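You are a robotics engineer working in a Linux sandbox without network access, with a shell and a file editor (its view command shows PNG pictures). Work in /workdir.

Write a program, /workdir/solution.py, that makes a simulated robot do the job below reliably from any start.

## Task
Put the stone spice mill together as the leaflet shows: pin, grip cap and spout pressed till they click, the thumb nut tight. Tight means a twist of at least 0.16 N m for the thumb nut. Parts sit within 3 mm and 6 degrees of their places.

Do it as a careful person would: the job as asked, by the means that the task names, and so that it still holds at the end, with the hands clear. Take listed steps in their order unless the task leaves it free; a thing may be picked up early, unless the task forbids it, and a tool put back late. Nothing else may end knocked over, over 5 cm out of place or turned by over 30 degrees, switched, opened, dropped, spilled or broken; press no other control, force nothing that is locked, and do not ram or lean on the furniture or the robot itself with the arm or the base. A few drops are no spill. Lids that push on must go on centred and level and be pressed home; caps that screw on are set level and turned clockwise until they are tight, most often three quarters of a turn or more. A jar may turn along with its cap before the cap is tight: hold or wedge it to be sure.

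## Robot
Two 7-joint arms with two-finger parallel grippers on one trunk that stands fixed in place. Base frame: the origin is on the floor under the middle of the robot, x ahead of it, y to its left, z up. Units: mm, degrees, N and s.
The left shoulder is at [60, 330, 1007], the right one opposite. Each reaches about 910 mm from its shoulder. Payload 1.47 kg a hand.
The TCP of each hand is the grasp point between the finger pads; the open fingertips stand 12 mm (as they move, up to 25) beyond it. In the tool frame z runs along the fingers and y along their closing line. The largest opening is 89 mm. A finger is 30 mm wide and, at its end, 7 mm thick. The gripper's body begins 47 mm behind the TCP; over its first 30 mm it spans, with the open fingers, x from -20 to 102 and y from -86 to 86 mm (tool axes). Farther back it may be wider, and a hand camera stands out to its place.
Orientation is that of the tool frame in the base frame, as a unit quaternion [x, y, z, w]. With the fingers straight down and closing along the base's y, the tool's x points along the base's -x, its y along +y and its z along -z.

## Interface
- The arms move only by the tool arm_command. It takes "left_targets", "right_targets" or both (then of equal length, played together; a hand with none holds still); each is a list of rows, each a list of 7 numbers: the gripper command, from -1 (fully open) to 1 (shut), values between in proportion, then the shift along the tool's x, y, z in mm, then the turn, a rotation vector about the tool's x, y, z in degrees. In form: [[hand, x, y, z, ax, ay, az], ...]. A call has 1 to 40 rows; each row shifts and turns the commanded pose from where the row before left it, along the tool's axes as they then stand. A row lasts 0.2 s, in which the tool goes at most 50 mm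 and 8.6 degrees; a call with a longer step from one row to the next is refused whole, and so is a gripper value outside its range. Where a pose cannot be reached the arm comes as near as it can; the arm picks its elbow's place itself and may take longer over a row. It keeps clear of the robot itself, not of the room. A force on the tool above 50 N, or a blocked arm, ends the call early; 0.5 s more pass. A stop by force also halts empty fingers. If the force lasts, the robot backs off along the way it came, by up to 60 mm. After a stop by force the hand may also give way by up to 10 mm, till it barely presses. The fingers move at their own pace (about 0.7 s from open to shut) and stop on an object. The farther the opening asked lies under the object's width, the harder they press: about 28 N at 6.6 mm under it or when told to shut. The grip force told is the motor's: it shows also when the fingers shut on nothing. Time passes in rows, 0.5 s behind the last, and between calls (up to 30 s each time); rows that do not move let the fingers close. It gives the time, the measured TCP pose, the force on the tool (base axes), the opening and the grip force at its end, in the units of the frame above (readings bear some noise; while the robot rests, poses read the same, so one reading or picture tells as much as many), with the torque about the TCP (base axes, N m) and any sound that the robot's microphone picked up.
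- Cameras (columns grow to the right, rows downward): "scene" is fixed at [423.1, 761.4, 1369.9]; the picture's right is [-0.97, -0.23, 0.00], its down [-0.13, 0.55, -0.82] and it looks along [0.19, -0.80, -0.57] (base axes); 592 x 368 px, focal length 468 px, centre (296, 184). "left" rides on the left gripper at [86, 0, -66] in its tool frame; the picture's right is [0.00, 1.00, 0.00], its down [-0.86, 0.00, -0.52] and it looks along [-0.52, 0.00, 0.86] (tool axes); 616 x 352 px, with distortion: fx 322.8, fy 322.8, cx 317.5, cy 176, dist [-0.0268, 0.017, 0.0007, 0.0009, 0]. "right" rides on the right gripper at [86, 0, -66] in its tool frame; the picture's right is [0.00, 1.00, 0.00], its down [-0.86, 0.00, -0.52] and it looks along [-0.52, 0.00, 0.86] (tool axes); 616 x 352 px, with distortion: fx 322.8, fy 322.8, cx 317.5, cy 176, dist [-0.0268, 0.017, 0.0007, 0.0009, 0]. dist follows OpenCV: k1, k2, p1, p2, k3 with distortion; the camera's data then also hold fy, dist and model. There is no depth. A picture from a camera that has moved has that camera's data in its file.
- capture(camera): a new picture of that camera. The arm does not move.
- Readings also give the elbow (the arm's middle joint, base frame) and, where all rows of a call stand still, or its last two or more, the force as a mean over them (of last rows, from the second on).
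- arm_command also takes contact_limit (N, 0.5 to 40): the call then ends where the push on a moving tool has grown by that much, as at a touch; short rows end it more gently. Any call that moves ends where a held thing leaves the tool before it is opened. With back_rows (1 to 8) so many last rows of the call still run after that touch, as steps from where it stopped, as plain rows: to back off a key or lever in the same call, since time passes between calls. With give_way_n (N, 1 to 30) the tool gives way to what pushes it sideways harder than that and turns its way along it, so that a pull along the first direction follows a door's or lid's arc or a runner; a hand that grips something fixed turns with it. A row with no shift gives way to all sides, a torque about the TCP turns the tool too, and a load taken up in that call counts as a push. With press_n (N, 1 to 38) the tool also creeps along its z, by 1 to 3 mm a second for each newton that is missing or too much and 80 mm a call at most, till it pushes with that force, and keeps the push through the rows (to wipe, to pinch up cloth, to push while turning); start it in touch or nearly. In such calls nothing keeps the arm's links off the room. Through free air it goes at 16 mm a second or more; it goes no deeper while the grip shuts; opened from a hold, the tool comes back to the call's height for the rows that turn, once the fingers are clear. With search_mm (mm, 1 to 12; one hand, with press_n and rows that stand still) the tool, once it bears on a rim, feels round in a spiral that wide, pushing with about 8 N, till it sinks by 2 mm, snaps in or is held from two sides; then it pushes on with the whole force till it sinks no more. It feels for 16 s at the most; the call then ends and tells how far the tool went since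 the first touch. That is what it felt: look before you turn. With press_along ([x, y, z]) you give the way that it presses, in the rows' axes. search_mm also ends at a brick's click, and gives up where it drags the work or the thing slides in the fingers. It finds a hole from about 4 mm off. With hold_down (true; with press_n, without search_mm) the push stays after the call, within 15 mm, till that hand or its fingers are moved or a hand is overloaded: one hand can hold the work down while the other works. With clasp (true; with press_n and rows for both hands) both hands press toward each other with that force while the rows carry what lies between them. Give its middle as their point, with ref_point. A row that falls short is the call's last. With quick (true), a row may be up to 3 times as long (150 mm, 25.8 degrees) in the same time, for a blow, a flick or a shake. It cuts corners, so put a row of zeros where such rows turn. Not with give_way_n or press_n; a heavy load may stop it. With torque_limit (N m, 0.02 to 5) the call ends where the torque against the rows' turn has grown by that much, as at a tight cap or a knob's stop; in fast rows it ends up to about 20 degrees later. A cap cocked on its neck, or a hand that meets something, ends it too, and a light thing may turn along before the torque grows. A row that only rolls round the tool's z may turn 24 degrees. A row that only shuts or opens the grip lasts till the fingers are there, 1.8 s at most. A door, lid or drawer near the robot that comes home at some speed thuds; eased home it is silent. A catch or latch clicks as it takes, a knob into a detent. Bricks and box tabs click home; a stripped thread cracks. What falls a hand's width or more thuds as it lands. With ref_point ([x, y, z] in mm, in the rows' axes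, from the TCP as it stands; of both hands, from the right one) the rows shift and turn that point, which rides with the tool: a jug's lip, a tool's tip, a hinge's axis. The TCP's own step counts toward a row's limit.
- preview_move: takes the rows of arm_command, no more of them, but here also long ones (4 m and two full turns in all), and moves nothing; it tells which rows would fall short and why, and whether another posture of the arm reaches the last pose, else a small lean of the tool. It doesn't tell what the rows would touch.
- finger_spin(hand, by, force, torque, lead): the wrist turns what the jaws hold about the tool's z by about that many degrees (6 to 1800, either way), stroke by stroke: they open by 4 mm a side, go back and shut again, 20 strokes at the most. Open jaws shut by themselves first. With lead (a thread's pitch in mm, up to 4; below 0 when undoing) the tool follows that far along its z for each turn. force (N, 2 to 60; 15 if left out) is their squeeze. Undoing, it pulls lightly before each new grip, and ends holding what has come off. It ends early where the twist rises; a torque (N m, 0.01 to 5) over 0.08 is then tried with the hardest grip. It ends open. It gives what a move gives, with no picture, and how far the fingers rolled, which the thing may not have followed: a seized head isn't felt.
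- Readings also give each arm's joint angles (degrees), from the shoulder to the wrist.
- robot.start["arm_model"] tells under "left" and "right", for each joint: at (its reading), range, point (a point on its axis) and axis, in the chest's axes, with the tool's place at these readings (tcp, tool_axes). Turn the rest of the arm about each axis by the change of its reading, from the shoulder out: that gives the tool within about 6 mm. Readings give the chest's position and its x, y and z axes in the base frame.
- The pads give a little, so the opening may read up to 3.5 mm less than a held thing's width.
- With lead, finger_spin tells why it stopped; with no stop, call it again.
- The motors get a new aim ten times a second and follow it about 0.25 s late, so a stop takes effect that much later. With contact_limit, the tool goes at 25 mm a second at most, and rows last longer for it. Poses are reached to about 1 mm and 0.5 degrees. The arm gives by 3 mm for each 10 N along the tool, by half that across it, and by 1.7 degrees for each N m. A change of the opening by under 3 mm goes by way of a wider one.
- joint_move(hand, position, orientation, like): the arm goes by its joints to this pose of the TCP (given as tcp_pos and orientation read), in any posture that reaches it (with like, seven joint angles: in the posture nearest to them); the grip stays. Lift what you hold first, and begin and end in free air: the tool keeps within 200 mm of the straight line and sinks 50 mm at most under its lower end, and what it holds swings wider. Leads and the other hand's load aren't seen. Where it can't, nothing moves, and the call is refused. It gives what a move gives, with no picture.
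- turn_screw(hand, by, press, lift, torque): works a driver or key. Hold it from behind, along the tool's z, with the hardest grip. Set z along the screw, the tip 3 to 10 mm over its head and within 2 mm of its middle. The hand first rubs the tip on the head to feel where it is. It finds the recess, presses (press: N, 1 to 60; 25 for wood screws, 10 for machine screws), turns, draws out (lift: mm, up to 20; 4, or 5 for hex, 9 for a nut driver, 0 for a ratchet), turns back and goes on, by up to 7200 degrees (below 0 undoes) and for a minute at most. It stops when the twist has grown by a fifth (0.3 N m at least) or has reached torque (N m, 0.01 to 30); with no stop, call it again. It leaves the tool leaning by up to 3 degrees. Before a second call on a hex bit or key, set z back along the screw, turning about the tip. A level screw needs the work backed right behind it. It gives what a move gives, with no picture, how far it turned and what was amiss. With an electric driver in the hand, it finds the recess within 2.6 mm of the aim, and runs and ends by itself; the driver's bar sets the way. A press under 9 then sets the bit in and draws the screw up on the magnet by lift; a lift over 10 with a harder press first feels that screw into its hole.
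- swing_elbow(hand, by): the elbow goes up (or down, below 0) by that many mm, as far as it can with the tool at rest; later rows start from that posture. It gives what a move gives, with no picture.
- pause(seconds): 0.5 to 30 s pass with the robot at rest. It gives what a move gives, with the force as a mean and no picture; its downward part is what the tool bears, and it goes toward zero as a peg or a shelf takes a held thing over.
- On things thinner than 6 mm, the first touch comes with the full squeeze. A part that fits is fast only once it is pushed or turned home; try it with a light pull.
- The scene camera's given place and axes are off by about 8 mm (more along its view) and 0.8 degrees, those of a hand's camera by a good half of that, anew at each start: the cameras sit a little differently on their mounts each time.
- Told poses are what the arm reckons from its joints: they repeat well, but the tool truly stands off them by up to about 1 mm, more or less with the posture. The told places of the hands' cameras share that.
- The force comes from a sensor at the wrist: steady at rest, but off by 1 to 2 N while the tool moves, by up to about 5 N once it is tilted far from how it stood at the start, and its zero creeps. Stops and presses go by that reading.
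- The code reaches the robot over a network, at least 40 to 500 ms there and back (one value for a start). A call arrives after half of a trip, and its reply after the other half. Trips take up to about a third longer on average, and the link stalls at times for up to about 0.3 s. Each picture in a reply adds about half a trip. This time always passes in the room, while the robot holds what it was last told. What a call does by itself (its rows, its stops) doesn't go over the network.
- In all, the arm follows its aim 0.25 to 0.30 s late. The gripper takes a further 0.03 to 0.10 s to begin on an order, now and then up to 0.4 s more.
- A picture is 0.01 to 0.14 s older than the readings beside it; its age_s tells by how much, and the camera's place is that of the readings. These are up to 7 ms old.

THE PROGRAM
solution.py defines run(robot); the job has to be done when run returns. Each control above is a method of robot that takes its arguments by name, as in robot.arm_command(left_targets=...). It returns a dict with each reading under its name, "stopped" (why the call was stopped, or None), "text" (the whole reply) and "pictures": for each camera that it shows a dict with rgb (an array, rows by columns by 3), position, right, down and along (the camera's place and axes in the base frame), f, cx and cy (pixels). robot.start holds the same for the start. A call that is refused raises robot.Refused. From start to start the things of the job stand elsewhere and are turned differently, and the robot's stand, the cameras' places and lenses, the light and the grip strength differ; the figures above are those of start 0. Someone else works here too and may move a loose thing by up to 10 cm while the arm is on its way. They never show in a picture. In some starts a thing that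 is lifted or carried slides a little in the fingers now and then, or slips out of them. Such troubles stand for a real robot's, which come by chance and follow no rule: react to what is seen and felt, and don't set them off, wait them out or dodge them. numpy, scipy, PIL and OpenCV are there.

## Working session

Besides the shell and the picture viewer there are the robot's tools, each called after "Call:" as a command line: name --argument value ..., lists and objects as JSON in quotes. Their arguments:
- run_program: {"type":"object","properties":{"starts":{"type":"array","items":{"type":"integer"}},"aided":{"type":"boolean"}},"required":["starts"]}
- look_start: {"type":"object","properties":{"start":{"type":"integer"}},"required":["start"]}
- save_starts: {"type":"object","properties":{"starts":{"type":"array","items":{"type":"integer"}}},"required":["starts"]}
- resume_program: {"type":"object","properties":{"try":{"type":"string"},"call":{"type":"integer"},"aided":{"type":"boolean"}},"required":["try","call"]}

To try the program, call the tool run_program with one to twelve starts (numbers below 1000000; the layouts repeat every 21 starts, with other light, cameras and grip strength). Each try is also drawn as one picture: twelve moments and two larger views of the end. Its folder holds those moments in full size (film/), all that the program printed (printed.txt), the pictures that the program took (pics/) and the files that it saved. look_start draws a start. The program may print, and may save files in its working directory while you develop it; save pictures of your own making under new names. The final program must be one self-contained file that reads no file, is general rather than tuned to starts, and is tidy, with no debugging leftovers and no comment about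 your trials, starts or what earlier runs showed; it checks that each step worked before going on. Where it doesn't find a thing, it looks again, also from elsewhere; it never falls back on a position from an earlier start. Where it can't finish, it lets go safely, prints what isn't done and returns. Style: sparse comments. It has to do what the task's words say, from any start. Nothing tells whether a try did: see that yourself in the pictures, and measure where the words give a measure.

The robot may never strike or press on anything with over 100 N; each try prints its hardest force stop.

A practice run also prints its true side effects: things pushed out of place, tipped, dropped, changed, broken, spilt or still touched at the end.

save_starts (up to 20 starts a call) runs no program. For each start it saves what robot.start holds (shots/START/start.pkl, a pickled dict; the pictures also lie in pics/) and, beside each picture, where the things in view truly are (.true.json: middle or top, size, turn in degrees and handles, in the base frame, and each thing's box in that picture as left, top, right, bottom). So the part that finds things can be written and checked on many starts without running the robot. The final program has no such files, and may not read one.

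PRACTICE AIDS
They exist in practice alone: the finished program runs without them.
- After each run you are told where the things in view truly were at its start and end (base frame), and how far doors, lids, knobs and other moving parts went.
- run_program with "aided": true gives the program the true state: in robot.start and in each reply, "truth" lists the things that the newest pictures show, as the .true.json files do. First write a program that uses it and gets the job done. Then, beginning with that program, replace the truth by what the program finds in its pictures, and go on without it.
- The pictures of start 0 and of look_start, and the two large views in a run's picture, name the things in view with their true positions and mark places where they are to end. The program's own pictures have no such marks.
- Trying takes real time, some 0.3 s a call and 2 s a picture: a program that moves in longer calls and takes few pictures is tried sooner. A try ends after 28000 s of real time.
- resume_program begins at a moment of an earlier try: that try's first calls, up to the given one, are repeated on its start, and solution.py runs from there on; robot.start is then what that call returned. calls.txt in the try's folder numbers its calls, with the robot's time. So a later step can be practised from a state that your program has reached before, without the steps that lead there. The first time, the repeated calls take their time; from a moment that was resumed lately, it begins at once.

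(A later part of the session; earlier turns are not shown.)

Call:
run_program --starts '[1,7,8,13,15,16,17,18,19,20]' --aided true

```text
start 1: the program ran to its end; ended at 699 s after 170 calls; force stops 0; side effects: none; picture: runs/018_start1/film.png
truly, at the start (base frame, mm): spice mill base middle [690.0, -43.0, 782.0], turned -90.0 degrees; top millstone middle [760.0, 185.0, 778.0], turned -70.0 degrees; brass spacer middle [613.0, 194.0, 738.0], turned 64.0 degrees; drive bar middle [568.0, -25.0, 740.0], turned 112.0 degrees; steel washer middle [697.0, -338.0, 745.0], turned -94.0 degrees; leather washer middle [632.0, -334.0, 745.0], turned -94.0 degrees; mill grip middle [808.0, -80.0, 757.0], turned 95.0 degrees; flour cup middle [591.0, -220.0, 748.0], turned -126.0 degrees; flour sieve middle [686.0, -237.0, 740.0], turned 29.0 degrees; pivot pin middle [767.0, -342.0, 773.0], turned 176.0 degrees; thumb nut middle [563.0, -98.0, 739.0], turned 150.0 degrees; grip cap middle [602.0, 113.0, 739.0], turned -176.0 degrees; flour spout middle [540.0, -303.0, 739.0], turned 42.0 degrees
truly, at the end (base frame, mm): spice mill base middle [690.0, -43.0, 782.0], turned -90.0 degrees; top millstone middle [760.0, 185.0, 778.0], turned -70.0 degrees; brass spacer middle [613.0, 194.0, 738.0], turned 64.0 degrees; drive bar middle [568.0, -25.0, 740.0], turned 112.0 degrees; steel washer middle [697.0, -338.0, 745.0], turned -94.0 degrees; leather washer middle [632.0, -334.0, 745.0], turned -94.0 degrees; mill grip middle [808.0, -80.0, 757.0], turned 95.0 degrees; flour cup middle [611.0, -256.0, 748.0], turned -130.0 degrees; flour sieve middle [686.0, -237.0, 740.0], turned 29.0 degrees; pivot pin middle [526.0, -172.0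, 735.0], turned -133.0 degrees; thumb nut middle [563.0, -98.0, 739.0], turned 150.0 degrees; grip cap middle [602.0, 113.0, 739.0], turned -176.0 degrees; flour spout middle [540.0, -303.0, 739.0], turned 42.0 degrees; kulfi stick middle [556.0, 400.0, 798.0], turned -90.0 degrees; kulfi stick middle [556.0, 364.0, 798.0], turned -90.0 degrees; kulfi stick middle [556.0, 436.0, 798.0], turned -90.0 degrees
pivot pin: no hand can get at the pivot pin
pivot pin: no hand can get at the pivot pin
pivot pin: no hand can get at the pivot pin
pivot pin: no hand can get at the pivot pin
pivot pin: no hand can get at the pivot pin
pivot pin: no hand can get at the pivot pin
pivot pin: test drop
Stopped: the pivot pin could not be fitted.
Not done: pivot pin, brass spacer, top stone, drive bar, steel washer, thumb nut, leather washer, mill grip, grip cap, flour cup, flour sieve, flour spout.

start 7: the program ran to its end; ended at 3647 s after 1051 calls; force stops 0; side effects: none; picture: runs/018_start7/film.png
truly, at the start (base frame, mm): spice mill base middle [697.0, 66.0, 782.0], turned -132.0 degrees; top millstone middle [910.0, 209.0, 778.0], turned -118.0 degrees; brass spacer middle [636.0, 214.0, 738.0], turned 87.0 degrees; drive bar middle [583.0, 146.0, 740.0], turned -129.0 degrees; steel washer middle [534.0, -130.0, 745.0], turned -135.0 degrees; leather washer middle [488.0, -85.0, 745.0], turned -135.0 degrees; mill grip middle [693.0, 247.0, 757.0], turned 105.0 degrees; flour cup middle [685.0, -315.0, 748.0], turned -6.0 degrees; flour sieve middle [411.0, -17.0, 740.0], turned 78.0 degrees; pivot pin middle [584.0, -180.0, 773.0], turned 135.0 degrees; thumb nut middle [496.0, 32.0, 739.0], turned 74.0 degrees; grip cap middle [825.0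, 368.0, 739.0], turned -5.0 degrees; flour spout middle [569.0, -52.0, 739.0], turned -54.0 degrees; parts rest middle [531.0, -127.0, 743.0], turned 135.0 degrees
truly, at the end (base frame, mm): spice mill base middle [697.0, 67.0, 782.0], turned -132.0 degrees; top millstone middle [720.0, 92.0, 882.0], turned 141.0 degrees; brass spacer middle [686.0, 153.0, 821.0], turned 124.0 degrees; drive bar middle [721.0, 92.0, 860.0], turned 140.0 degrees; steel washer middle [551.0, -152.0, 737.0], turned 108.0 degrees; leather washer middle [684.0, 129.0, 862.0], turned -115.0 degrees; mill grip middle [693.0, 247.0, 757.0], turned 105.0 degrees; flour cup middle [685.0, -315.0, 748.0], turned -6.0 degrees; flour sieve middle [382.0, -19.0, 740.0], turned 59.0 degrees; pivot pin middle [720.0, 92.0, 850.0], turned -96.0 degrees; thumb nut middle [482.0, 57.0, 739.0], turned 72.0 degrees; grip cap middle [825.0, 368.0, 739.0], turned -5.0 degrees; flour spout middle [569.0, -52.0, 739.0], turned -54.0 degrees; parts rest middle [528.0, -132.0, 743.0], turned 138.0 degrees
pivot pin: test drop
brass spacer: test drop
brass spacer: the brass spacer is not where it should be
brass spacer: the brass spacer is not where it should be
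brass spacer: the brass spacer is not where it should be
brass spacer: the brass spacer is not where it should be
brass spacer: the brass spacer is not where it should be
brass spacer: the brass spacer is not where it should be
brass spacer: the brass spacer is not where it should be
steel washer: test drop
steel washer: the steel washer is not where it should be
steel washer: the steel washer is not where it should be
steel washer: the steel washer is not where it should be
steel washer: the steel washer is not where it should be
steel washer: no hand can get at the steel washer
steel washer: the steel washer slipped out of the fingers
steel washer: the steel washer is not where it should be
thumb nut: the thumb nut does not go on
thumb nut: the thumb nut does not go on
thumb nut: the thumb nut does not go on
thumb nut: the thumb nut does not go on
thumb nut: the thumb nut does not go on
thumb nut: the thumb nut does not go on
thumb nut: the thumb nut does not go on
thumb nut: the thumb nut does not go on
leather washer: test drop
leather washer: the leather washer is not where it should be
leather washer: the leather washer is not in sight
leather washer: the leather washer is not in sight
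leather washer: the leather washer is not in sight
leather washer: the leather washer is not in sight
leather washer: the leather washer is not in sight
leather washer: the leather washer is not in sight
leather washer: the leather washer is not in sight
leather washer: the leather washer is not in sight
Not done: mill grip, grip cap, flour cup, flour sieve, flour spout.

start 8: the program ran to its end; ended at 718 s after 173 calls; force stops 0; side effects: none; picture: runs/018_start8/film.png
truly, at the start (base frame, mm): spice mill base middle [675.0, 4.0, 782.0], turned 10.0 degrees; top millstone middle [760.0, 235.0, 778.0], turned -70.0 degrees; brass spacer middle [618.0, 285.0, 738.0], turned -66.0 degrees; drive bar middle [595.0, 149.0, 740.0], turned 157.0 degrees; steel washer middle [720.0, -265.0, 745.0], turned -90.0 degrees; leather washer middle [655.0, -265.0, 745.0], turned -90.0 degrees; mill grip middle [631.0, 235.0, 757.0], turned 117.0 degrees; flour cup middle [671.0, -162.0, 748.0], turned -45.0 degrees; flour sieve middle [895.0, -270.0, 740.0], turned -56.0 degrees; pivot pin middle [790.0, -265.0, 773.0], turned 180.0 degrees; thumb nut middle [731.0, -316.0, 739.0], turned 166.0 degrees; grip cap middle [526.0, 232.0, 739.0], turned -87.0 degrees; flour spout middle [538.0, -185.0, 739.0], turned -41.0 degrees
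truly, at the end (base frame, mm): spice mill base middle [675.0, 4.0, 782.0], turned 10.0 degrees; top millstone middle [760.0, 235.0, 778.0], turned -70.0 degrees; brass spacer middle [618.0, 285.0, 738.0], turned -66.0 degrees; drive bar middle [595.0, 149.0, 740.0], turned 157.0 degrees; steel washer middle [720.0, -265.0, 745.0], turned -90.0 degrees; leather washer middle [655.0, -265.0, 745.0], turned -90.0 degrees; mill grip middle [631.0, 235.0, 757.0], turned 117.0 degrees; flour cup middle [671.0, -162.0, 748.0], turned -45.0 degrees; flour sieve middle [895.0, -270.0, 740.0], turned -56.0 degrees; pivot pin middle [545.0, -303.0, 735.0], turned -23.0 degrees; thumb nut middle [731.0, -316.0, 739.0], turned 166.0 degrees; grip cap middle [526.0, 232.0, 739.0], turned -87.0 degrees; flour spout middle [538.0, -185.0, 739.0], turned -41.0 degrees
pivot pin: test drop
pivot pin: no hand can get at the pivot pin
pivot pin: no hand can get at the pivot pin
pivot pin: no hand can get at the pivot pin
pivot pin: no hand can get at the pivot pin
pivot pin: no hand can get at the pivot pin
pivot pin: no hand can get at the pivot pin
pivot pin: no hand can get at the pivot pin
Stopped: the pivot pin could not be fitted.
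Not done: pivot pin, brass spacer, top stone, drive bar, steel washer, thumb nut, leather washer, mill grip, grip cap, flour cup, flour sieve, flour spout.

start 13: the program ran to its end; ended at 463 s after 123 calls; force stops 0; side effects: none; picture: runs/018_start13/film.png
truly, at the start (base frame, mm): spice mill base middle [702.0, 69.0, 782.0], turned 92.0 degrees; top millstone middle [801.0, 361.0, 778.0], turned 76.0 degrees; brass spacer middle [517.0, -75.0, 738.0], turned 123.0 degrees; drive bar middle [667.0, 260.0, 740.0], turned -84.0 degrees; steel washer middle [752.0, -212.0, 745.0], turned -94.0 degrees; leather washer middle [687.0, -208.0, 745.0], turned -94.0 degrees; mill grip middle [768.0, 248.0, 757.0], turned 97.0 degrees; flour cup middle [692.0, -115.0, 748.0], turned -64.0 degrees; flour sieve middle [578.0, -145.0, 740.0], turned -57.0 degrees; pivot pin middle [822.0, -217.0, 773.0], turned 176.0 degrees; thumb nut middle [567.0, 0.0, 739.0], turned -178.0 degrees; grip cap middle [529.0, 50.0, 739.0], turned 63.0 degrees; flour spout middle [597.0, 248.0, 739.0], turned -151.0 degrees; kulfi stick middle [556.0, 464.0, 798.0], turned -90.0 degrees; kulfi stick middle [556.0, 500.0, 798.0], turned -90.0 degrees; kulfi stick middle [556.0, 536.0, 798.0], turned -90.0 degrees
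truly, at the end (base frame, mm): spice mill base middle [702.0, 69.0, 782.0], turned 92.0 degrees; top millstone middle [801.0, 361.0, 778.0], turned 76.0 degrees; brass spacer middle [517.0, -75.0, 738.0], turned 123.0 degrees; drive bar middle [667.0, 260.0, 740.0], turned -84.0 degrees; steel washer middle [752.0, -212.0, 745.0], turned -94.0 degrees; leather washer middle [687.0, -208.0, 745.0], turned -94.0 degrees; mill grip middle [768.0, 248.0, 757.0], turned 97.0 degrees; flour cup middle [692.0, -115.0, 748.0], turned -64.0 degrees; flour sieve middle [578.0, -145.0, 740.0], turned -57.0 degrees; pivot pin middle [574.0, -253.0, 735.0], turned 156.0 degrees; thumb nut middle [567.0, 0.0, 739.0], turned -178.0 degrees; grip cap middle [529.0, 50.0, 739.0], turned 63.0 degrees; flour spout middle [597.0, 248.0, 739.0], turned -151.0 degrees; kulfi stick middle [556.0, 464.0, 798.0], turned -90.0 degrees; kulfi stick middle [556.0, 500.0, 798.0], turned -90.0 degrees; kulfi stick middle [556.0, 536.0, 798.0], turned -90.0 degrees
pivot pin: test drop
pivot pin: no hand can get at the pivot pin
pivot pin: no hand can get at the pivot pin
pivot pin: no hand can get at the pivot pin
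pivot pin: no hand can get at the pivot pin
pivot pin: no hand can get at the pivot pin
pivot pin: the pivot pin is not where it should be
pivot pin: no hand can get at the pivot pin
Stopped: the pivot pin could not be fitted.
Not done: pivot pin, brass spacer, top stone, drive bar, steel washer, thumb nut, leather washer, mill grip, grip cap, flour cup, flour sieve, flour spout.

start 15: the program ran to its end; ended at 877 s after 260 calls; force stops 0; side effects: none; picture: runs/018_start15/film.png
truly, at the start (base frame, mm): spice mill base middle [666.0, 66.0, 782.0], turned -141.0 degrees; top millstone middle [848.0, 237.0, 778.0], turned 142.0 degrees; brass spacer middle [591.0, 172.0, 738.0], turned -50.0 degrees; drive bar middle [668.0, 271.0, 740.0], turned -146.0 degrees; steel washer middle [472.0, -169.0, 745.0], turned -136.0 degrees; leather washer middle [427.0, -123.0, 745.0], turned -136.0 degrees; mill grip middle [628.0, 214.0, 757.0], turned 21.0 degrees; flour cup middle [489.0, -30.0, 748.0], turned 69.0 degrees; flour sieve middle [359.0, -31.0, 740.0], turned -143.0 degrees; pivot pin middle [521.0, -219.0, 773.0], turned 134.0 degrees; thumb nut middle [406.0, 12.0, 739.0], turned -55.0 degrees; grip cap middle [670.0, 350.0, 739.0], turned -25.0 degrees; flour spout middle [515.0, 141.0, 739.0], turned 159.0 degrees; parts rest middle [469.0, -166.0, 743.0], turned 134.0 degrees; spice mill leaflet middle [788.0, -118.0, 863.0], turned -135.0 degrees
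truly, at the end (base frame, mm): spice mill base middle [626.0, 15.0, 782.0], turned -171.0 degrees; top millstone middle [848.0, 237.0, 778.0], turned 142.0 degrees; brass spacer middle [591.0, 172.0, 738.0], turned -50.0 degrees; drive bar middle [668.0, 271.0, 740.0], turned -146.0 degrees; steel washer middle [472.0, -169.0, 745.0], turned -136.0 degrees; leather washer middle [427.0, -123.0, 745.0], turned -136.0 degrees; mill grip middle [628.0, 214.0, 757.0], turned 21.0 degrees; flour cup middle [473.0, 6.0, 748.0], turned 82.0 degrees; flour sieve middle [359.0, -31.0, 740.0], turned -143.0 degrees; pivot pin middle [577.0, -150.0, 735.0], turned 50.0 degrees; thumb nut middle [406.0, 12.0, 739.0], turned -55.0 degrees; grip cap middle [670.0, 350.0, 739.0], turned -25.0 degrees; flour spout middle [515.0, 141.0, 739.0], turned 159.0 degrees; parts rest middle [469.0, -166.0, 743.0], turned 134.0 degrees
pivot pin: test drop
pivot pin: no hand can get at the pivot pin
pivot pin: no hand can get at the pivot pin
Stopped: the pivot pin could not be fitted.
Not done: pivot pin, brass spacer, top stone, drive bar, steel washer, thumb nut, leather washer, mill grip, grip cap, flour cup, flour sieve, flour spout.

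start 16: the program ran to its end; ended at 1783 s after 600 calls; force stops 0; side effects: none; picture: runs/018_start16/film.png
truly, at the start (base frame, mm): spice mill base middle [690.0, 107.0, 782.0], turned -90.0 degrees; top millstone middle [743.0, 342.0, 778.0], turned -69.0 degrees; brass spacer middle [633.0, 259.0, 738.0], turned 170.0 degrees; drive bar middle [527.0, 301.0, 740.0], turned -102.0 degrees; steel washer middle [679.0, -151.0, 745.0], turned -91.0 degrees; leather washer middle [614.0, -149.0, 745.0], turned -91.0 degrees; mill grip middle [534.0, 132.0, 757.0], turned 126.0 degrees; flour cup middle [778.0, -81.0, 748.0], turned -89.0 degrees; flour sieve middle [653.0, -74.0, 740.0], turned -9.0 degrees; pivot pin middle [749.0, -152.0, 773.0], turned 179.0 degrees; thumb nut middle [548.0, 83.0, 739.0], turned -93.0 degrees; grip cap middle [635.0, 309.0, 739.0], turned -160.0 degrees; flour spout middle [548.0, -48.0, 739.0], turned 1.0 degrees; kulfi stick middle [556.0, 514.0, 798.0], turned -90.0 degrees; kulfi stick middle [556.0, 550.0, 798.0], turned -90.0 degrees
truly, at the end (base frame, mm): spice mill base middle [690.0, 107.0, 782.0], turned -90.0 degrees; top millstone middle [691.0, 142.0, 882.0], turned -90.0 degrees; drive bar middle [690.0, 142.0, 860.0], turned -90.0 degrees; steel washer middle [687.0, -126.0, 740.0], turned -45.0 degrees; leather washer middle [647.0, 142.0, 862.0], turned -40.0 degrees; mill grip middle [646.0, 142.0, 892.0], turned 137.0 degrees; flour cup middle [690.0, 25.0, 766.0], turned -63.0 degrees; flour sieve middle [690.0, 25.0, 787.0], turned 60.0 degrees; thumb nut middle [690.0, 142.0, 884.0], turned 179.0 degrees; grip cap middle [647.0, 142.0, 931.0], turned -177.0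 degrees; flour spout middle [690.0, 52.0, 821.0], turned -89.0 degrees; kulfi stick middle [556.0, 514.0, 798.0], turned -90.0 degrees; kulfi stick middle [556.0, 550.0, 798.0], turned -90.0 degrees; kulfi stick middle [556.0, 586.0, 798.0], turned -90.0 degrees; kulfi stick middle [556.0, 622.0, 798.0], turned -90.0 degrees; kulfi stick middle [556.0, 658.0, 798.0], turned -90.0 degrees
top stone: the top stone is not where it should be
top stone: test drop
drive bar: test drop
steel washer: test drop
steel washer: the steel washer is not where it should be
steel washer: the steel washer is not where it should be
steel washer: the steel washer is not where it should be
steel washer: the steel washer is not where it should be
steel washer: no hand can get at the steel washer
steel washer: the steel washer is not where it should be
steel washer: the steel washer is not where it should be
mill grip: test drop
grip cap: test drop
flour cup: the flour cup is not where it should be
flour sieve: the flour sieve is not where it should be
flour spout: the flour spout slipped out of the fingers
flour spout: the flour spout slipped out of the fingers
The mill is assembled.

start 17: the program ran to its end; ended at 840 s after 314 calls; force stops 0; side effects: none; picture: runs/018_start17/film.png
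truly, at the start (base frame, mm): spice mill base middle [720.0, 70.0, 782.0], turned -131.0 degrees; top millstone middle [909.0, 220.0, 778.0], turned -114.0 degrees; brass spacer middle [803.0, 352.0, 738.0], turned 179.0 degrees; drive bar middle [725.0, 311.0, 740.0], turned -29.0 degrees; steel washer middle [566.0, -191.0, 745.0], turned -136.0 degrees; leather washer middle [522.0, -144.0, 745.0], turned -136.0 degrees; mill grip middle [578.0, 115.0, 757.0], turned 148.0 degrees; flour cup middle [622.0, -107.0, 748.0], turned 130.0 degrees; flour sieve middle [549.0, -25.0, 740.0], turned -94.0 degrees; pivot pin middle [615.0, -241.0, 773.0], turned 134.0 degrees; thumb nut middle [372.0, -24.0, 739.0], turned -117.0 degrees; grip cap middle [669.0, 243.0, 739.0], turned 104.0 degrees; flour spout middle [509.0, 66.0, 739.0], turned -154.0 degrees; parts rest middle [563.0, -187.0, 743.0], turned 134.0 degrees
truly, at the end (base frame, mm): spice mill base middle [719.0, 71.0, 782.0], turned -131.0 degrees; top millstone middle [743.0, 98.0, 882.0], turned -130.0 degrees; drive bar middle [742.0, 98.0, 860.0], turned -130.0 degrees; steel washer middle [742.0, 97.0, 872.0], turned -145.0 degrees; leather washer middle [710.0, 126.0, 862.0], turned -177.0 degrees; mill grip middle [709.0, 127.0, 892.0], turned 141.0 degrees; flour cup middle [665.0, 8.0, 766.0], turned 149.0 degrees; flour sieve middle [665.0, 8.0, 787.0], turned -89.0 degrees; thumb nut middle [742.0, 97.0, 884.0], turned -177.0 degrees; grip cap middle [709.0, 126.0, 931.0], turned 93.0 degrees; flour spout middle [683.0, 29.0, 821.0], turned -131.0 degrees; parts rest middle [563.0, -187.0, 743.0], turned 134.0 degrees
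mill grip: the mill grip slipped out of the fingers
grip cap: test drop
grip cap: the grip cap is not where it should be
The mill is assembled.

start 18: the program ran to its end; ended at 1468 s after 550 calls; force stops 1, the hardest at 50 N; side effects: none; picture: runs/018_start18/film.png
truly, at the start (base frame, mm): spice mill base middle [664.0, 3.0, 782.0], turned -91.0 degrees; top millstone middle [759.0, 244.0, 778.0], turned -75.0 degrees; brass spacer middle [621.0, 235.0, 738.0], turned 24.0 degrees; drive bar middle [594.0, 186.0, 740.0], turned 17.0 degrees; steel washer middle [790.0, -273.0, 745.0], turned -80.0 degrees; leather washer middle [726.0, -284.0, 745.0], turned -80.0 degrees; mill grip middle [640.0, 329.0, 757.0], turned 8.0 degrees; flour cup middle [524.0, -24.0, 748.0], turned -74.0 degrees; flour sieve middle [664.0, -174.0, 740.0], turned -81.0 degrees; pivot pin middle [859.0, -261.0, 773.0], turned -170.0 degrees; thumb nut middle [554.0, -302.0, 739.0], turned 83.0 degrees; grip cap middle [548.0, 261.0, 739.0], turned -7.0 degrees; flour spout middle [582.0, -213.0, 739.0], turned 35.0 degrees; kulfi stick middle [556.0, 414.0, 798.0], turned -90.0 degrees; kulfi stick middle [556.0, 450.0, 798.0], turned -90.0 degrees; kulfi stick middle [556.0, 486.0, 798.0], turned -90.0 degrees
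truly, at the end (base frame, mm): spice mill base middle [664.0, 3.0, 782.0], turned -91.0 degrees; top millstone middle [664.0, 38.0, 882.0], turned -92.0 degrees; brass spacer middle [635.0, 323.0, 739.0], turned -19.0 degrees; drive bar middle [664.0, 39.0, 860.0], turned -93.0 degrees; leather washer middle [619.0, 40.0, 862.0], turned -91.0 degrees; mill grip middle [620.0, 41.0, 892.0], turned -124.0 degrees; flour cup middle [662.0, -82.0, 766.0], turned -30.0 degrees; flour sieve middle [662.0, -82.0, 787.0], turned -17.0 degrees; thumb nut middle [664.0, 38.0, 884.0], turned 0.0 degrees; grip cap middle [620.0, 40.0, 931.0], turned -19.0 degrees; flour spout middle [663.0, -52.0, 821.0], turned -91.0 degrees; kulfi stick middle [556.0, 414.0, 798.0], turned -90.0 degrees; stick holder middle [554.0, 525.0, 744.0], turned -90.0 degrees; green mould lid middle [665.0, 425.0, 739.0], turned 180.0 degrees
brass spacer: test drop
brass spacer: no hand can get at the brass spacer
brass spacer: the brass spacer is not where it should be
brass spacer: the brass spacer is not where it should be
brass spacer: the brass spacer is not where it should be
brass spacer: the brass spacer is not where it should be
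brass spacer: the brass spacer is not where it should be
brass spacer: the brass spacer is not where it should be
steel washer: test drop
steel washer: the steel washer is not where it should be
steel washer: the steel washer is not where it should be
steel washer: the steel washer is not where it should be
steel washer: the steel washer is not where it should be
steel washer: the steel washer is not where it should be
steel washer: the steel washer is not where it should be
steel washer: the steel washer is not where it should be
leather washer: test drop
leather washer: the leather washer slipped out of the fingers
mill grip: the mill grip is not where it should be
mill grip: test drop
flour sieve: test drop
flour spout: test drop
The mill is assembled.

start 19: the program ran to its end; ended at 773 s after 279 calls; force stops 0; side effects: none; picture: runs/018_start19/film.png
truly, at the start (base frame, mm): spice mill base middle [691.0, -7.0, 782.0], turned -92.0 degrees; top millstone middle [756.0, 236.0, 778.0], turned -77.0 degrees; brass spacer middle [566.0, 192.0, 738.0], turned -61.0 degrees; drive bar middle [594.0, 298.0, 740.0], turned 69.0 degrees; steel washer middle [698.0, -278.0, 745.0], turned -97.0 degrees; leather washer middle [633.0, -270.0, 745.0], turned -97.0 degrees; mill grip middle [632.0, 238.0, 757.0], turned 74.0 degrees; flour cup middle [785.0, -199.0, 748.0], turned -75.0 degrees; flour sieve middle [539.0, 18.0, 740.0], turned 175.0 degrees; pivot pin middle [767.0, -287.0, 773.0], turned 173.0 degrees; thumb nut middle [887.0, -272.0, 739.0], turned -72.0 degrees; grip cap middle [511.0, 312.0, 739.0], turned -164.0 degrees; flour spout middle [546.0, -186.0, 739.0], turned -53.0 degrees; kulfi stick middle [556.0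, 414.0, 798.0], turned -90.0 degrees; kulfi stick middle [556.0, 450.0, 798.0], turned -90.0 degrees; kulfi stick middle [556.0, 486.0, 798.0], turned -90.0 degrees
truly, at the end (base frame, mm): spice mill base middle [691.0, -7.0, 782.0], turned -92.0 degrees; top millstone middle [692.0, 28.0, 882.0], turned -92.0 degrees; drive bar middle [692.0, 28.0, 860.0], turned 88.0 degrees; mill grip middle [648.0, 29.0, 892.0], turned 62.0 degrees; flour cup middle [689.0, -90.0, 766.0], turned 60.0 degrees; flour sieve middle [689.0, -90.0, 787.0], turned -156.0 degrees; thumb nut middle [692.0, 28.0, 884.0], turned -64.0 degrees; grip cap middle [648.0, 29.0, 931.0], turned 169.0 degrees; flour spout middle [690.0, -62.0, 821.0], turned -92.0 degrees; kulfi stick middle [556.0, 414.0, 798.0], turned -90.0 degrees; kulfi stick middle [556.0, 450.0, 798.0], turned -90.0 degrees; stick holder middle [554.0, 525.0, 744.0], turned -90.0 degrees; green mould lid middle [665.0, 425.0, 739.0], turned 180.0 degrees; orange mould lid middle [665.0, 505.0, 739.0], turned 180.0 degrees
steel washer: test drop
thumb nut: test drop
flour cup: test drop
The mill is assembled.

start 20: the program ran to its end; ended at 2170 s after 633 calls; force stops 1, the hardest at 50 N; side effects: none; picture: runs/018_start20/film.png
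truly, at the start (base frame, mm): spice mill base middle [711.0, -5.0, 782.0], turned -89.0 degrees; top millstone middle [722.0, 206.0, 778.0], turned -80.0 degrees; brass spacer middle [655.0, 315.0, 738.0], turned 51.0 degrees; drive bar middle [580.0, 234.0, 740.0], turned 69.0 degrees; steel washer middle [695.0, -259.0, 745.0], turned -93.0 degrees; leather washer middle [630.0, -256.0, 745.0], turned -93.0 degrees; mill grip middle [538.0, 93.0, 757.0], turned -17.0 degrees; flour cup middle [724.0, -184.0, 748.0], turned -101.0 degrees; flour sieve middle [569.0, -126.0, 740.0], turned -93.0 degrees; pivot pin middle [765.0, -263.0, 773.0], turned 177.0 degrees; thumb nut middle [833.0, -302.0, 739.0], turned 152.0 degrees; grip cap middle [514.0, 202.0, 739.0], turned -140.0 degrees; flour spout middle [563.0, 24.0, 739.0], turned 120.0 degrees; kulfi stick middle [556.0, 414.0, 798.0], turned -90.0 degrees; kulfi stick middle [556.0, 450.0, 798.0], turned -90.0 degrees; kulfi stick middle [556.0, 486.0, 798.0], turned -90.0 degrees
truly, at the end (base frame, mm): spice mill base middle [711.0, -5.0, 782.0], turned -89.0 degrees; top millstone middle [711.0, 30.0, 882.0], turned -91.0 degrees; drive bar middle [711.0, 30.0, 860.0], turned 89.0 degrees; steel washer middle [670.0, -187.0, 732.0], turned -117.0 degrees; leather washer middle [659.0, -36.0, 750.0], turned -149.0 degrees; mill grip middle [668.0, 31.0, 887.0], turned -4.0 degrees; flour cup middle [712.0, -88.0, 766.0], turned -6.0 degrees; flour sieve middle [599.0, -101.0, 746.0], turned -100.0 degrees; thumb nut middle [711.0, 30.0, 884.0], turned 99.0 degrees; grip cap middle [667.0, 31.0, 931.0], turned -151.0 degrees; flour spout middle [713.0, -60.0, 821.0], turned -86.0 degrees; kulfi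 stick middle [556.0, 414.0, 798.0], turned -90.0 degrees; green mould lid middle [665.0, 425.0, 739.0], turned 180.0 degrees
drive bar: test drop
steel washer: test drop
steel washer: no hand can get at the steel washer
steel washer: test drop
steel washer: the steel washer is not where it should be
steel washer: the steel washer is not where it should be
steel washer: the steel washer is not where it should be
steel washer: no hand can get at the steel washer
steel washer: no hand can get at the steel washer
steel washer: the steel washer is not where it should be
thumb nut: test drop
leather washer: test drop
leather washer: no hand can get at the leather washer
leather washer: no hand can get at the leather washer
leather washer: no hand can get at the leather washer
leather washer: no hand can get at the leather washer
leather washer: no hand can get at the leather washer
leather washer: no hand can get at the leather washer
leather washer: no hand can get at the leather washer
mill grip: test drop
flour sieve: test drop
flour sieve: the flour sieve is not where it should be
flour sieve: the flour sieve is not where it should be
flour sieve: the flour sieve is not where it should be
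flour sieve: the flour sieve is not where it should be
flour sieve: no hand can get at the flour sieve
flour sieve: no hand can get at the flour sieve
flour sieve: the flour sieve slipped out of the fingers
The mill is assembled.
```

```bash
cd /workdir/runs; mkdir -p ../dev/old/v18; cp ../dev/[0-9][0-9]_*.py ../dev/old/v18/; for s in 8 13 15; do echo == $s; grep -v " p9 find" 018_start$s/log.txt | cut -c1-170 | sed 's/np.float64//g; s/array//g' | sed -n '2,16p'; done
```

```text
== 8
46s #22 p9 plan pin 1.2 pin (('right', 0, 14, 0), -5) None False
74s #24 p10  pick pin [-0.   0.4  0. ] 0.0 0.55 true[-0.2 -0.4  0.4]
80s #26 p10  shut 9.9 [-0.2 -0.2 -0.2] [-0.1  0.2  0.2]
85s #28 p10 DROP pin 3 21 [ 769. -227.  111.]
85s #28 p10 TROUBLE pin test drop 
91s #31 p11  mill found 0.7 [ 1.2 -0.3  0. ] true[-0.4  0.6  0.4] yaw0.4
97s #33 p12 glimpse pin 0.55 [ 765.6 -219.3  734.6] 90 true d[-2.7 -2.1  0.4] tilt90
105s #37 p14 checked pin 0.51 (([ 763.9, -221.5,  734.6]), 90, 'true d[-0.7  0.4  0.4] tilt90')
105s #37 p14 plan pin 20.0 pin (('right', 2, 35, (-0.0)), -60) (([ 561., -269.,  731.]), 13) False
113s #39 p15  pick pin [-0.9 -0.3  0. ] -0.7 0.65 true d[-0.2  0.4  0.4] tilt90
118s #41 p15  shut 9.6 [ 0.8 -0.1  0. ] [-0.4  0.1  0.1]
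128s #44 p16  held pin [-0.   0.   0.4] 0.5 0.42 true[-3.3 -7.8 -0.6] tilt13 xy[-0.5 -1.2] 0.53
132s #45 p16  aside pin 13 [ 0.6 -0.  -0.6] [ 0.2 -0.1  0.3]
141s #48 p17 glimpse pin 0.4 [ 539.4 -327.5  734.6] 90 true d[ -6.8 -11.2   0.4] tilt90
150s #52 p19 checked pin 0.32 (([ 539.7, -327.7,  734.6]), 90, 'true d[ -6.7 -11.1   0.4] tilt90')
== 13
49s #22 p9 plan pin 2.0 pin (('right', 0, 21, 0), 3) None False
84s #24 p10  pick pin [ 1.7 -0.8  0. ] 0.0 0.57 true[-0.4 -0.6 -0.7]
91s #26 p10  shut 9.6 [ 0.3  0.1 -0.2] [ 0.2 -0.4  0. ]
97s #28 p10 DROP pin 9 18 [763. -91. 161.]
97s #28 p10 TROUBLE pin test drop 
103s #32 p11  mill found 0.7 [-0.8  0.5  0. ] true[ 0.4 -0.2 -0.7] yaw0.2
109s #34 p12 glimpse pin 0.54 [763.7 -95.  735.7] 90 true d[-0.4 -1.4 -0.7] tilt90
117s #38 p14 checked pin 0.61 (([ 851. , -147.7,  735.7]), 90, 'true d[-128.1   20.6   -0.7] tilt90')
117s #38 p14 plan pin inf None None None False
117s #38 p14 TROUBLE pin no hand can get at the pivot pin 
136s #41 p15  mill found 0.7 [0.2 0.2 0. ] true[ 0.2 -0.3 -0.7] yaw0.3
142s #43 p16 glimpse pin 0.55 [763.4 -95.8 735.7] 90 true d[-0.7 -0.5 -0.7] tilt90
150s #47 p18 checked pin 0.65 (([ 848. , -148.1,  735.7]), 90, 'true d[-125.7   14.5   -0.7] tilt90')
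150s #47 p18 plan pin inf None None None False
150s #47 p18 TROUBLE pin no hand can get at the pivot pin 
== 15
44s #22 p9 plan pin 3.2 pin (('right', 0, 21, 0), -1) None False
70s #24 p10  pick pin [-1.5  0.3  0. ] 0.0 0.53 true[-0.4 -0.2  0.1]
76s #26 p10  shut 10.0 [ 0.7  0.1 -0.2] [-0.3 -0.1  0.1]
82s #28 p10 DROP pin 12 21 [602. -75. 209.]
82s #28 p10 TROUBLE pin test drop 
87s #31 p11  mill found 0.68 [-0.4  0.3  0. ] true[-0.5 -1.6  0.1] yaw-0.4
92s #33 p12 glimpse pin 0.69 [ 612.  -292.2  734.9] 90 true d[-8.580e+01  2.057e+02  1.000e-01] tilt90
108s #38 p14 checked pin 0.63 (([ 573.2, -102.9,  734.9]), 90, 'true d[-2.5  1.3  0.1] tilt90')
108s #38 p14 plan pin 22.5 pin (('right', 2, 35, (0.0)), 10) (([555., -95., 731.]), 13) False
116s #40 p15  pick pin [ 0.9 -1.2  0. ] -0.6 0.41 true d[-3.2  2.2  0.1] tilt90
121s #42 p15  shut 9.6 [ 0.7 -0.1  0.8] [-0.1 -0.2  0.6]
130s #45 p16  held pin [-0.1 -0.   1.9] 0.09 0.07 true[ 3.6 -7.6 -1. ] tilt13 xy[-0.5  0.7] 0.07
134s #46 p16  aside pin 13 [ 0.4  0.1 -1.2] [ 0.3 -0.3  0.5]
144s #49 p17 glimpse pin 0.57 [560.3 -93.  734.9] 90 true d[-4.3 -2.6  0.1] tilt90
151s #53 p19 checked pin 0.67 (([ 575.3, -193.3,  734.9]), 90, 'true d[-32.2  89.8   0.1] tilt90')
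```

```bash
cd /workdir/runs; cat > ../dev/lg.sh <<'E'
#!/bin/bash
# lg.sh run start pattern lines
sed 's/np.float64//g; s/array//g; s/  */ /g; s/\[ /[/g' /workdir/runs/$1_start$2/log.txt | grep -v " p9 find\|mill found\| mill \[" | grep -A$4 -m1 "$3" | cut -d' ' -f3- | cut -c1-130
E
chmod +x ../dev/lg.sh; L=../dev/lg.sh; echo =7; $L 018 7 "DROP spacer" 9; echo =18; $L 018 18 "DROP spacer" 16; echo =7; $L 018 7 "DROP steel" 8;  echo =16; $L 018 16 "DROP steel" 8; echo =18; $L 018 18 "DROP steel" 8; echo =20; $L 018 20 "DROP steel" 22
```

```text
=7
p38 DROP spacer 11 14 [693. 133. 211.]
p38 TROUBLE spacer test drop 
p40 glimpse spacer 0.52 [511. 40.8 749.7] 0 true d[175. 112.2 63.4] tilt90
p42 checked spacer 0.62 (([686.5, 146.5, 840.6]), 76, 'true d[3.5 0. -21.5] tilt90')
p42 plan spacer 23.1 spacer (('left', 1, 42, (-0.0)), -43) (([635., 220., 735.]), 27) False
p43 pick spacer [0.5 1.1 0. ] 1.4 0.47 true d[3.1 -0.9 -21.5] tilt90
p43 shut 0.0 [-0. 0. 1.2] [0.8 1. 0.3]
p43 TROUBLE spacer the brass spacer is not where it should be 
p45 glimpse spacer 0.7 [684.8 149.9 840.4] 90 true d[5.2 -3.6 -19.4] tilt90
p47 checked spacer 0.54 (([512.7, 33.1, 759.4]), 90, 'true d[174.3 112.1 61.6] tilt90')
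=18
p13 DROP spacer 12 17 [646. 126. 212.]
p13 TROUBLE spacer test drop 
p15 glimpse spacer 0.54 [610.1 65.9 839.2] 90 true d[32. 253.9 -100.2] tilt90
p17 checked spacer 0.53 (([597.7, -226.5, 726.3]), 90, 'true d[29.5 549.8 12.7] tilt90')
p17 plan spacer inf None None None False
p17 TROUBLE spacer no hand can get at the brass spacer 
p19 glimpse spacer 0.71 [558.5 -219.2 757.2] 90 true d[70.1 537.6 -18.2] tilt90
p21 checked spacer 0.6 (([574.8, -13.4, 839.2]), 90, 'true d[52.3 336.5 -100.2] tilt90')
p21 plan spacer 30.3 spacer (('right', 2, 49, (0.0)), -32) (([616., -280., 748.]), 153) False
p22 pick spacer [2.5 -5.8 0. ] -0.5 0.0 true d[49.9 342.3 -100.2] tilt90
p22 TROUBLE spacer the brass spacer is not where it should be 
p24 glimpse spacer 0.56 [664.6 -38.9 839.2] 90 true d[-29.3 354.1 -100.2] tilt90
p26 checked spacer 0.43 (([548.9, -291.9, 758.2]), 90, 'true d[82. 608.2 -19.2] tilt90')
p26 plan spacer 32.4 spacer (('right', 2, 49, (0.0)), -127) (([623., -279., 734.]), 27) False
p27 pick spacer [4. -9.2 0. ] -4.9 0.4 true d[77.5 617.8 -19.2] tilt90
p27 shut 0.0 [-0.4 -0.6 0.2] [0.9 -0.2 -0.2]
p27 TROUBLE spacer the brass spacer is not where it should be 
=7
p98 DROP steel 5 19 [533. -132. 180.]
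p98 TROUBLE steel test drop 
p100 glimpse steel 0.41 [423.1 -22.2 751.7] 0 true d[117.9 -122.8 -11.6] tilt157
p102 checked steel 0.35 (([420.8, -16.8, 751.7]), 0, 'true d[120.2 -128.2 -11.6] tilt157')
p103 glimpse steel 0.43 [541.3 -145.9 743.7] 0 true d[-0.3 0.9 -3.6] tilt157
p105 checked steel 0.37 (([421.2, -19.3, 751.7]), 0, 'true d[119.8 -125.7 -11.6] tilt157')
p106 glimpse steel 0.47 [536. -135.3 743.7] 0 true d[5. -9.7 -3.6] tilt157
p108 checked steel 0.39 (([420.4, -18.1, 751.7]), 0, 'true d[120.6 -126.9 -11.6] tilt157')
p109 glimpse steel 0.48 [544.9 -147.1 743.7] 0 true d[-3.9 2.1 -3.6] tilt157
=16
p38 DROP steel 13 19 [686. 23. 205.]
p38 TROUBLE steel test drop 
p40 glimpse steel 0.49 [659.2 -73.9 750.6] 0 true d[27.8 -52.1 -12.5] tilt48
p42 checked steel 0.4 (([658.8, -73.5, 750.6]), 0, 'true d[28.2 -52.5 -12.5] tilt48')
p43 glimpse steel 0.47 [647.6 -68.8 750.6] 0 true d[39.4 -57.2 -12.5] tilt48
p44 glimpse steel 0.44 [661.5 -77.9 750.6] 0 true d[25.5 -48.1 -12.5] tilt48
p45 glimpse steel 0.41 [660.8 -67.2 750.6] 0 true d[26.2 -58.8 -12.5] tilt48
p46 glimpse steel 0.43 [654.6 -61.1 750.6] 0 true d[32.4 -64.9 -12.5] tilt48
p47 glimpse steel 0.52 [669.8 -67.6 750.6] 0 true d[17.2 -58.4 -12.5] tilt48
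=18
p64 DROP steel 22 39 [752. -180. 170.]
p64 TROUBLE steel test drop 
p66 glimpse steel 0.7 [754.8 -175.8 729.5] 0 true d[-1.8 -0.2 0.7] tilt0
p68 checked steel 0.64 (([753.7, -176. , 729.5]), 0, 'true d[-0.7 0. 0.7] tilt0')
p68 plan steel 17.4 steel (('right', 1, 14, 0), 2) None False
p69 pick steel [-0.1 -0.2 0. ] 0.0 0.49 true[-0.5 0.2 0.5]
p69 shut 0.0 [1.2 0.7 3.5] [-1.6 -1.4 4. ]
p69 TROUBLE steel the steel washer is not where it should be 
p71 glimpse steel 0.71 [760.2 -176. 729.5] 0 true d[-1.2 -0. 0.7] tilt0
=20
p29 DROP steel 11 19 [703. -138. 204.]
p29 TROUBLE steel test drop 
p31 glimpse steel 0.64 [705.2 -149.8 730.4] 0 true d[0.8 -0.2 -0.3] tilt0
p33 checked steel 0.57 (([705.8, -149.9, 727.5]), 5, 'true d[0.1 0. 2.6] tilt0')
p33 plan steel inf None None None False
p33 TROUBLE steel no hand can get at the steel washer 
p35 glimpse steel 0.56 [705. -149.4 730.4] 0 true d[1. -0.6 -0.3] tilt0
p37 checked steel 0.52 (([704.9, -149.3, 730.4]), 0, 'true d[1.1 -0.7 -0.3] tilt0')
p37 plan steel 46.3 cup (('right', 0, 28, 0), 3) (([658., 205., 730.]), 0) False
p38 pick cup [0.2 0.4 0. ] 0.0 0.67 true[-0.5 -0.5 -0.4]
p38 shut 52.0 [0.2 -0.4 0.8] [0.8 0.5 1.5]
p38 DROP cup 25 36 [659. 178. 300.]
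p38 TROUBLE steel test drop 
p39 plan steel 22.7 steel (('right', 1, 14, 0), -106) None False
p40 pick steel [-3.5 4.3 0. ] 0.0 0.0 true[-40.5 -39. -0.4]
p40 TROUBLE steel the steel washer is not where it should be 
p42 glimpse steel 0.68 [660.6 -183.5 730.4] 0 true d[0.4 -0.5 -0.3] tilt0
p44 checked steel 0.59 (([660.9, -184.3, 730.4]), 0, 'true d[0.1 0.3 -0.3] tilt0')
p44 plan steel 19.5 steel (('right', 1, 14, 0), 1) None False
p45 pick steel [0.9 0.3 0. ] 0.0 0.51 true[-0.8 -0. -0.4]
p45 shut 0.0 [-0. 0.6 2.1] [-2.3 0.1 9.4]
p45 TROUBLE steel the steel washer is not where it should be 
p47 glimpse steel 0.7 [661.3 -184.1 730.4] 0 true d[1.7 0.1 -0.3] tilt0
```

```bash
cd /workdir/runs; for d in 017_* 018_*; do grep -n "slipped" $d/trace.txt | grep TROUBLE | while IFS=: read n rest; do echo "$d $(echo $rest | cut -d' ' -f3)"; head -$n $d/trace.txt | grep -v "^##" | tail -3 | sed 's/  */ /g; s/\[ /[/g; s/ hd.* w/ w/; s/ g[0-9.]* q\[[^]]*\]//' | cut -c1-130; done; done | tail -42; L=../dev/lg.sh; $L 018 19 "DROP steel" 7; $L 018 18 "DROP leather" 12
```

```text
017_start0 leather
#155 523.5 r n3 {} p[655.7 -214. 768.4] w24.8 []
#156 525.5 r n5 {} p[656. -214.1 789.9] w24.8 []
#157 528.4 r n23 {} p[655.5 -216. 966.5] w0.0 ['stopped in row 9 (right hand): the held thing left the tool; the commanded pose is
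017_start12 sieve
#199 550.2 r n3 {} p[672.3 -148.5 760.6] w54.4 []
#200 551.8 r n5 {} p[672.5 -148.8 782.8] w54.4 []
#201 554.7 r n18 {} p[687.2 -81.4 861.6] w0.0 ['heard: thud', 'stopped in row 11 (right hand): the held thing left the tool; the c
017_start3 stone
#47 141.1 l n3 {} p[852.6 250.1 795.8] w7.6 []
#48 143.5 l n5 {} p[852.2 249.5 818.2] w7.6 []
#49 145.9 l n22 {} p[846.2 252.1 971. ] w0.0 ['stopped in row 9 (left hand): the held thing left the tool; the commanded pose is n
017_start5 cap
#183 563.0 l n3 {} p[538.2 303.8 761.4] w21.7 []
#184 564.8 l n5 {} p[538.1 303.2 782.7] w21.7 []
#185 567.6 l n22 {} p[537.3 303.2 973.3] w0.0 ['heard: thud, thud', 'stopped in row 10 (left hand): the held thing left the tool; 
018_start16 spout
#558 1658.2 l n3 {} p[562. -47.8 759.9] w38.0 []
#559 1659.8 l n5 {} p[562.3 -47.6 781.4] w38.0 []
#560 1661.9 l n25 {} p[563.1 -47.7 898.5] w0.0 ['stopped in row 7 (left hand): the held thing left the tool; the commanded pose is
018_start16 spout
#574 1708.2 l n9 {'contact_limit': 5} p[596.4 -50.7 765.9] w51.9 []
#575 1709.6 l n3 {} p[596.5 -50.7 766. ] w38.0 []
#576 1711.5 l n5 {} p[596.2 -50.9 787.8] w0.0 ['stopped in row 5 (left hand): the held thing left the tool; the commanded pose is 
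018_start17 grip
#186 534.8 l n3 {} p[577.4 113.6 777.7] w20.8 []
#187 536.5 l n5 {} p[577.6 114.1 799.9] w20.8 []
#188 539.1 l n18 {} p[578.5 113.8 973.8] w0.0 ['stopped in row 10 (left hand): the held thing left the tool; the commanded pose is
018_start18 leather
#398 1082.6 r n10 {'contact_limit': 5} p[630.8 -279.5 757.7] w40.0 ['stops so far: 1, the hardest at 50 N']
#399 1084.1 r n3 {} p[631.7 -279.2 759.7] w24.8 ['stops so far: 1, the hardest at 50 N']
#400 1085.4 r n5 {} p[629.6 -279.6 770.2] w0.0 ['stops so far: 1, the hardest at 50 N', 'stopped in row 4 (right hand): the held t
018_start20 sieve
#608 2096.4 r n19 {'contact_limit': 5} p[611.4 -112.3 768.4] w70.0 ['stops so far: 1, the hardest at 50 N']
#609 2098.1 r n3 {} p[611.4 -112.6 768.8] w57.5 ['stops so far: 1, the hardest at 50 N']
#610 2100.1 r n5 {} p[611.1 -112.5 790.9] w0.0 ['stops so far: 1, the hardest at 50 N', 'stopped in row 5 (right hand): the held t
018_start7 steel
#412 1384.2 r n10 {'contact_limit': 5} p[533.6 -152.8 763.6] w40.0 []
#413 1385.7 r n3 {} p[534.3 -151.3 764.4] w23.7 []
#414 1386.8 r n5 {} p[532.2 -152.1 769.7] w0.0 ['stopped in row 3 (right hand): the held thing left the tool; the commanded pose i
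p25 DROP steel 8 21 [697. -186. 137.]
p25 TROUBLE steel test drop 
p27 glimpse steel 0.66 [671.1 -239.6 730.4] 0 true d[-0.1 -0.4 -0.2] tilt0
p29 checked steel 0.62 (([671. , -239.5, 730.4]), 0, 'true d[-0. -0.5 -0.2] tilt0')
p29 plan steel 21.6 steel (('right', 1, 14, 0), 67) None False
p30 pick steel [-0.5 0.2 0. ] 0.0 0.58 true[0.5 -0.7 -0.4]
p30 shut 24.1 [0.3 -0.1 -0.3] [-1.3 0.8 5.5]
p31 held steel [-0. 0. -0.8] 0.2 0.19 true[-0.2 -0. -0.4] tilt1 xy[0.3 0.4] 0.19
p109 DROP leather 2 23 [726. -285. 107.]
p109 TROUBLE leather test drop 
p111 glimpse leather 0.13 [700.4 -119.8 747. ] 0 true d[11.6 -165.2 -7.3] tilt24
p113 checked leather 0.66 (([713.5, -285.4, 738.7]), 26, 'true d[-0.5 0.5 1.1] tilt24')
p113 plan leather 19.5 leather (('right', 3, 28, (0.0)), 7) (([630., -280., 731.]), 5) False
p114 pick leather [-0.5 -0.1 0. ] -1.7 0.61 true d[-0. 0.6 1.1] tilt24
p114 shut 26.0 [0. 0.2 0.5] [-2.2 -1.5 -1.5]
p115 held leather [-0. 0.1 0.3] 0.45 0.39 true[0.3 0.6 0.4] tilt3 xy[-0.5 0.3] 0.52
p115 aside leather 5 [0.4 0.4 -1.4] [-0.6 -0.8 -0.8]
p116 glimpse leather 0.89 [630.8 -278.7 729.5] 0 true d[-1.8 -0.3 0.2] tilt0
p118 checked leather 0.78 (([630.3, -279. , 729.5]), 0, 'true d[-1.3 0. 0.2] tilt0')
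p118 plan leather 18.1 leather (('right', 1, 21, 0), -5) None False
p119 pick leather [-0.1 -0.3 0. ] 0.0 0.73 true[-1.2 0.3 0.5]
```

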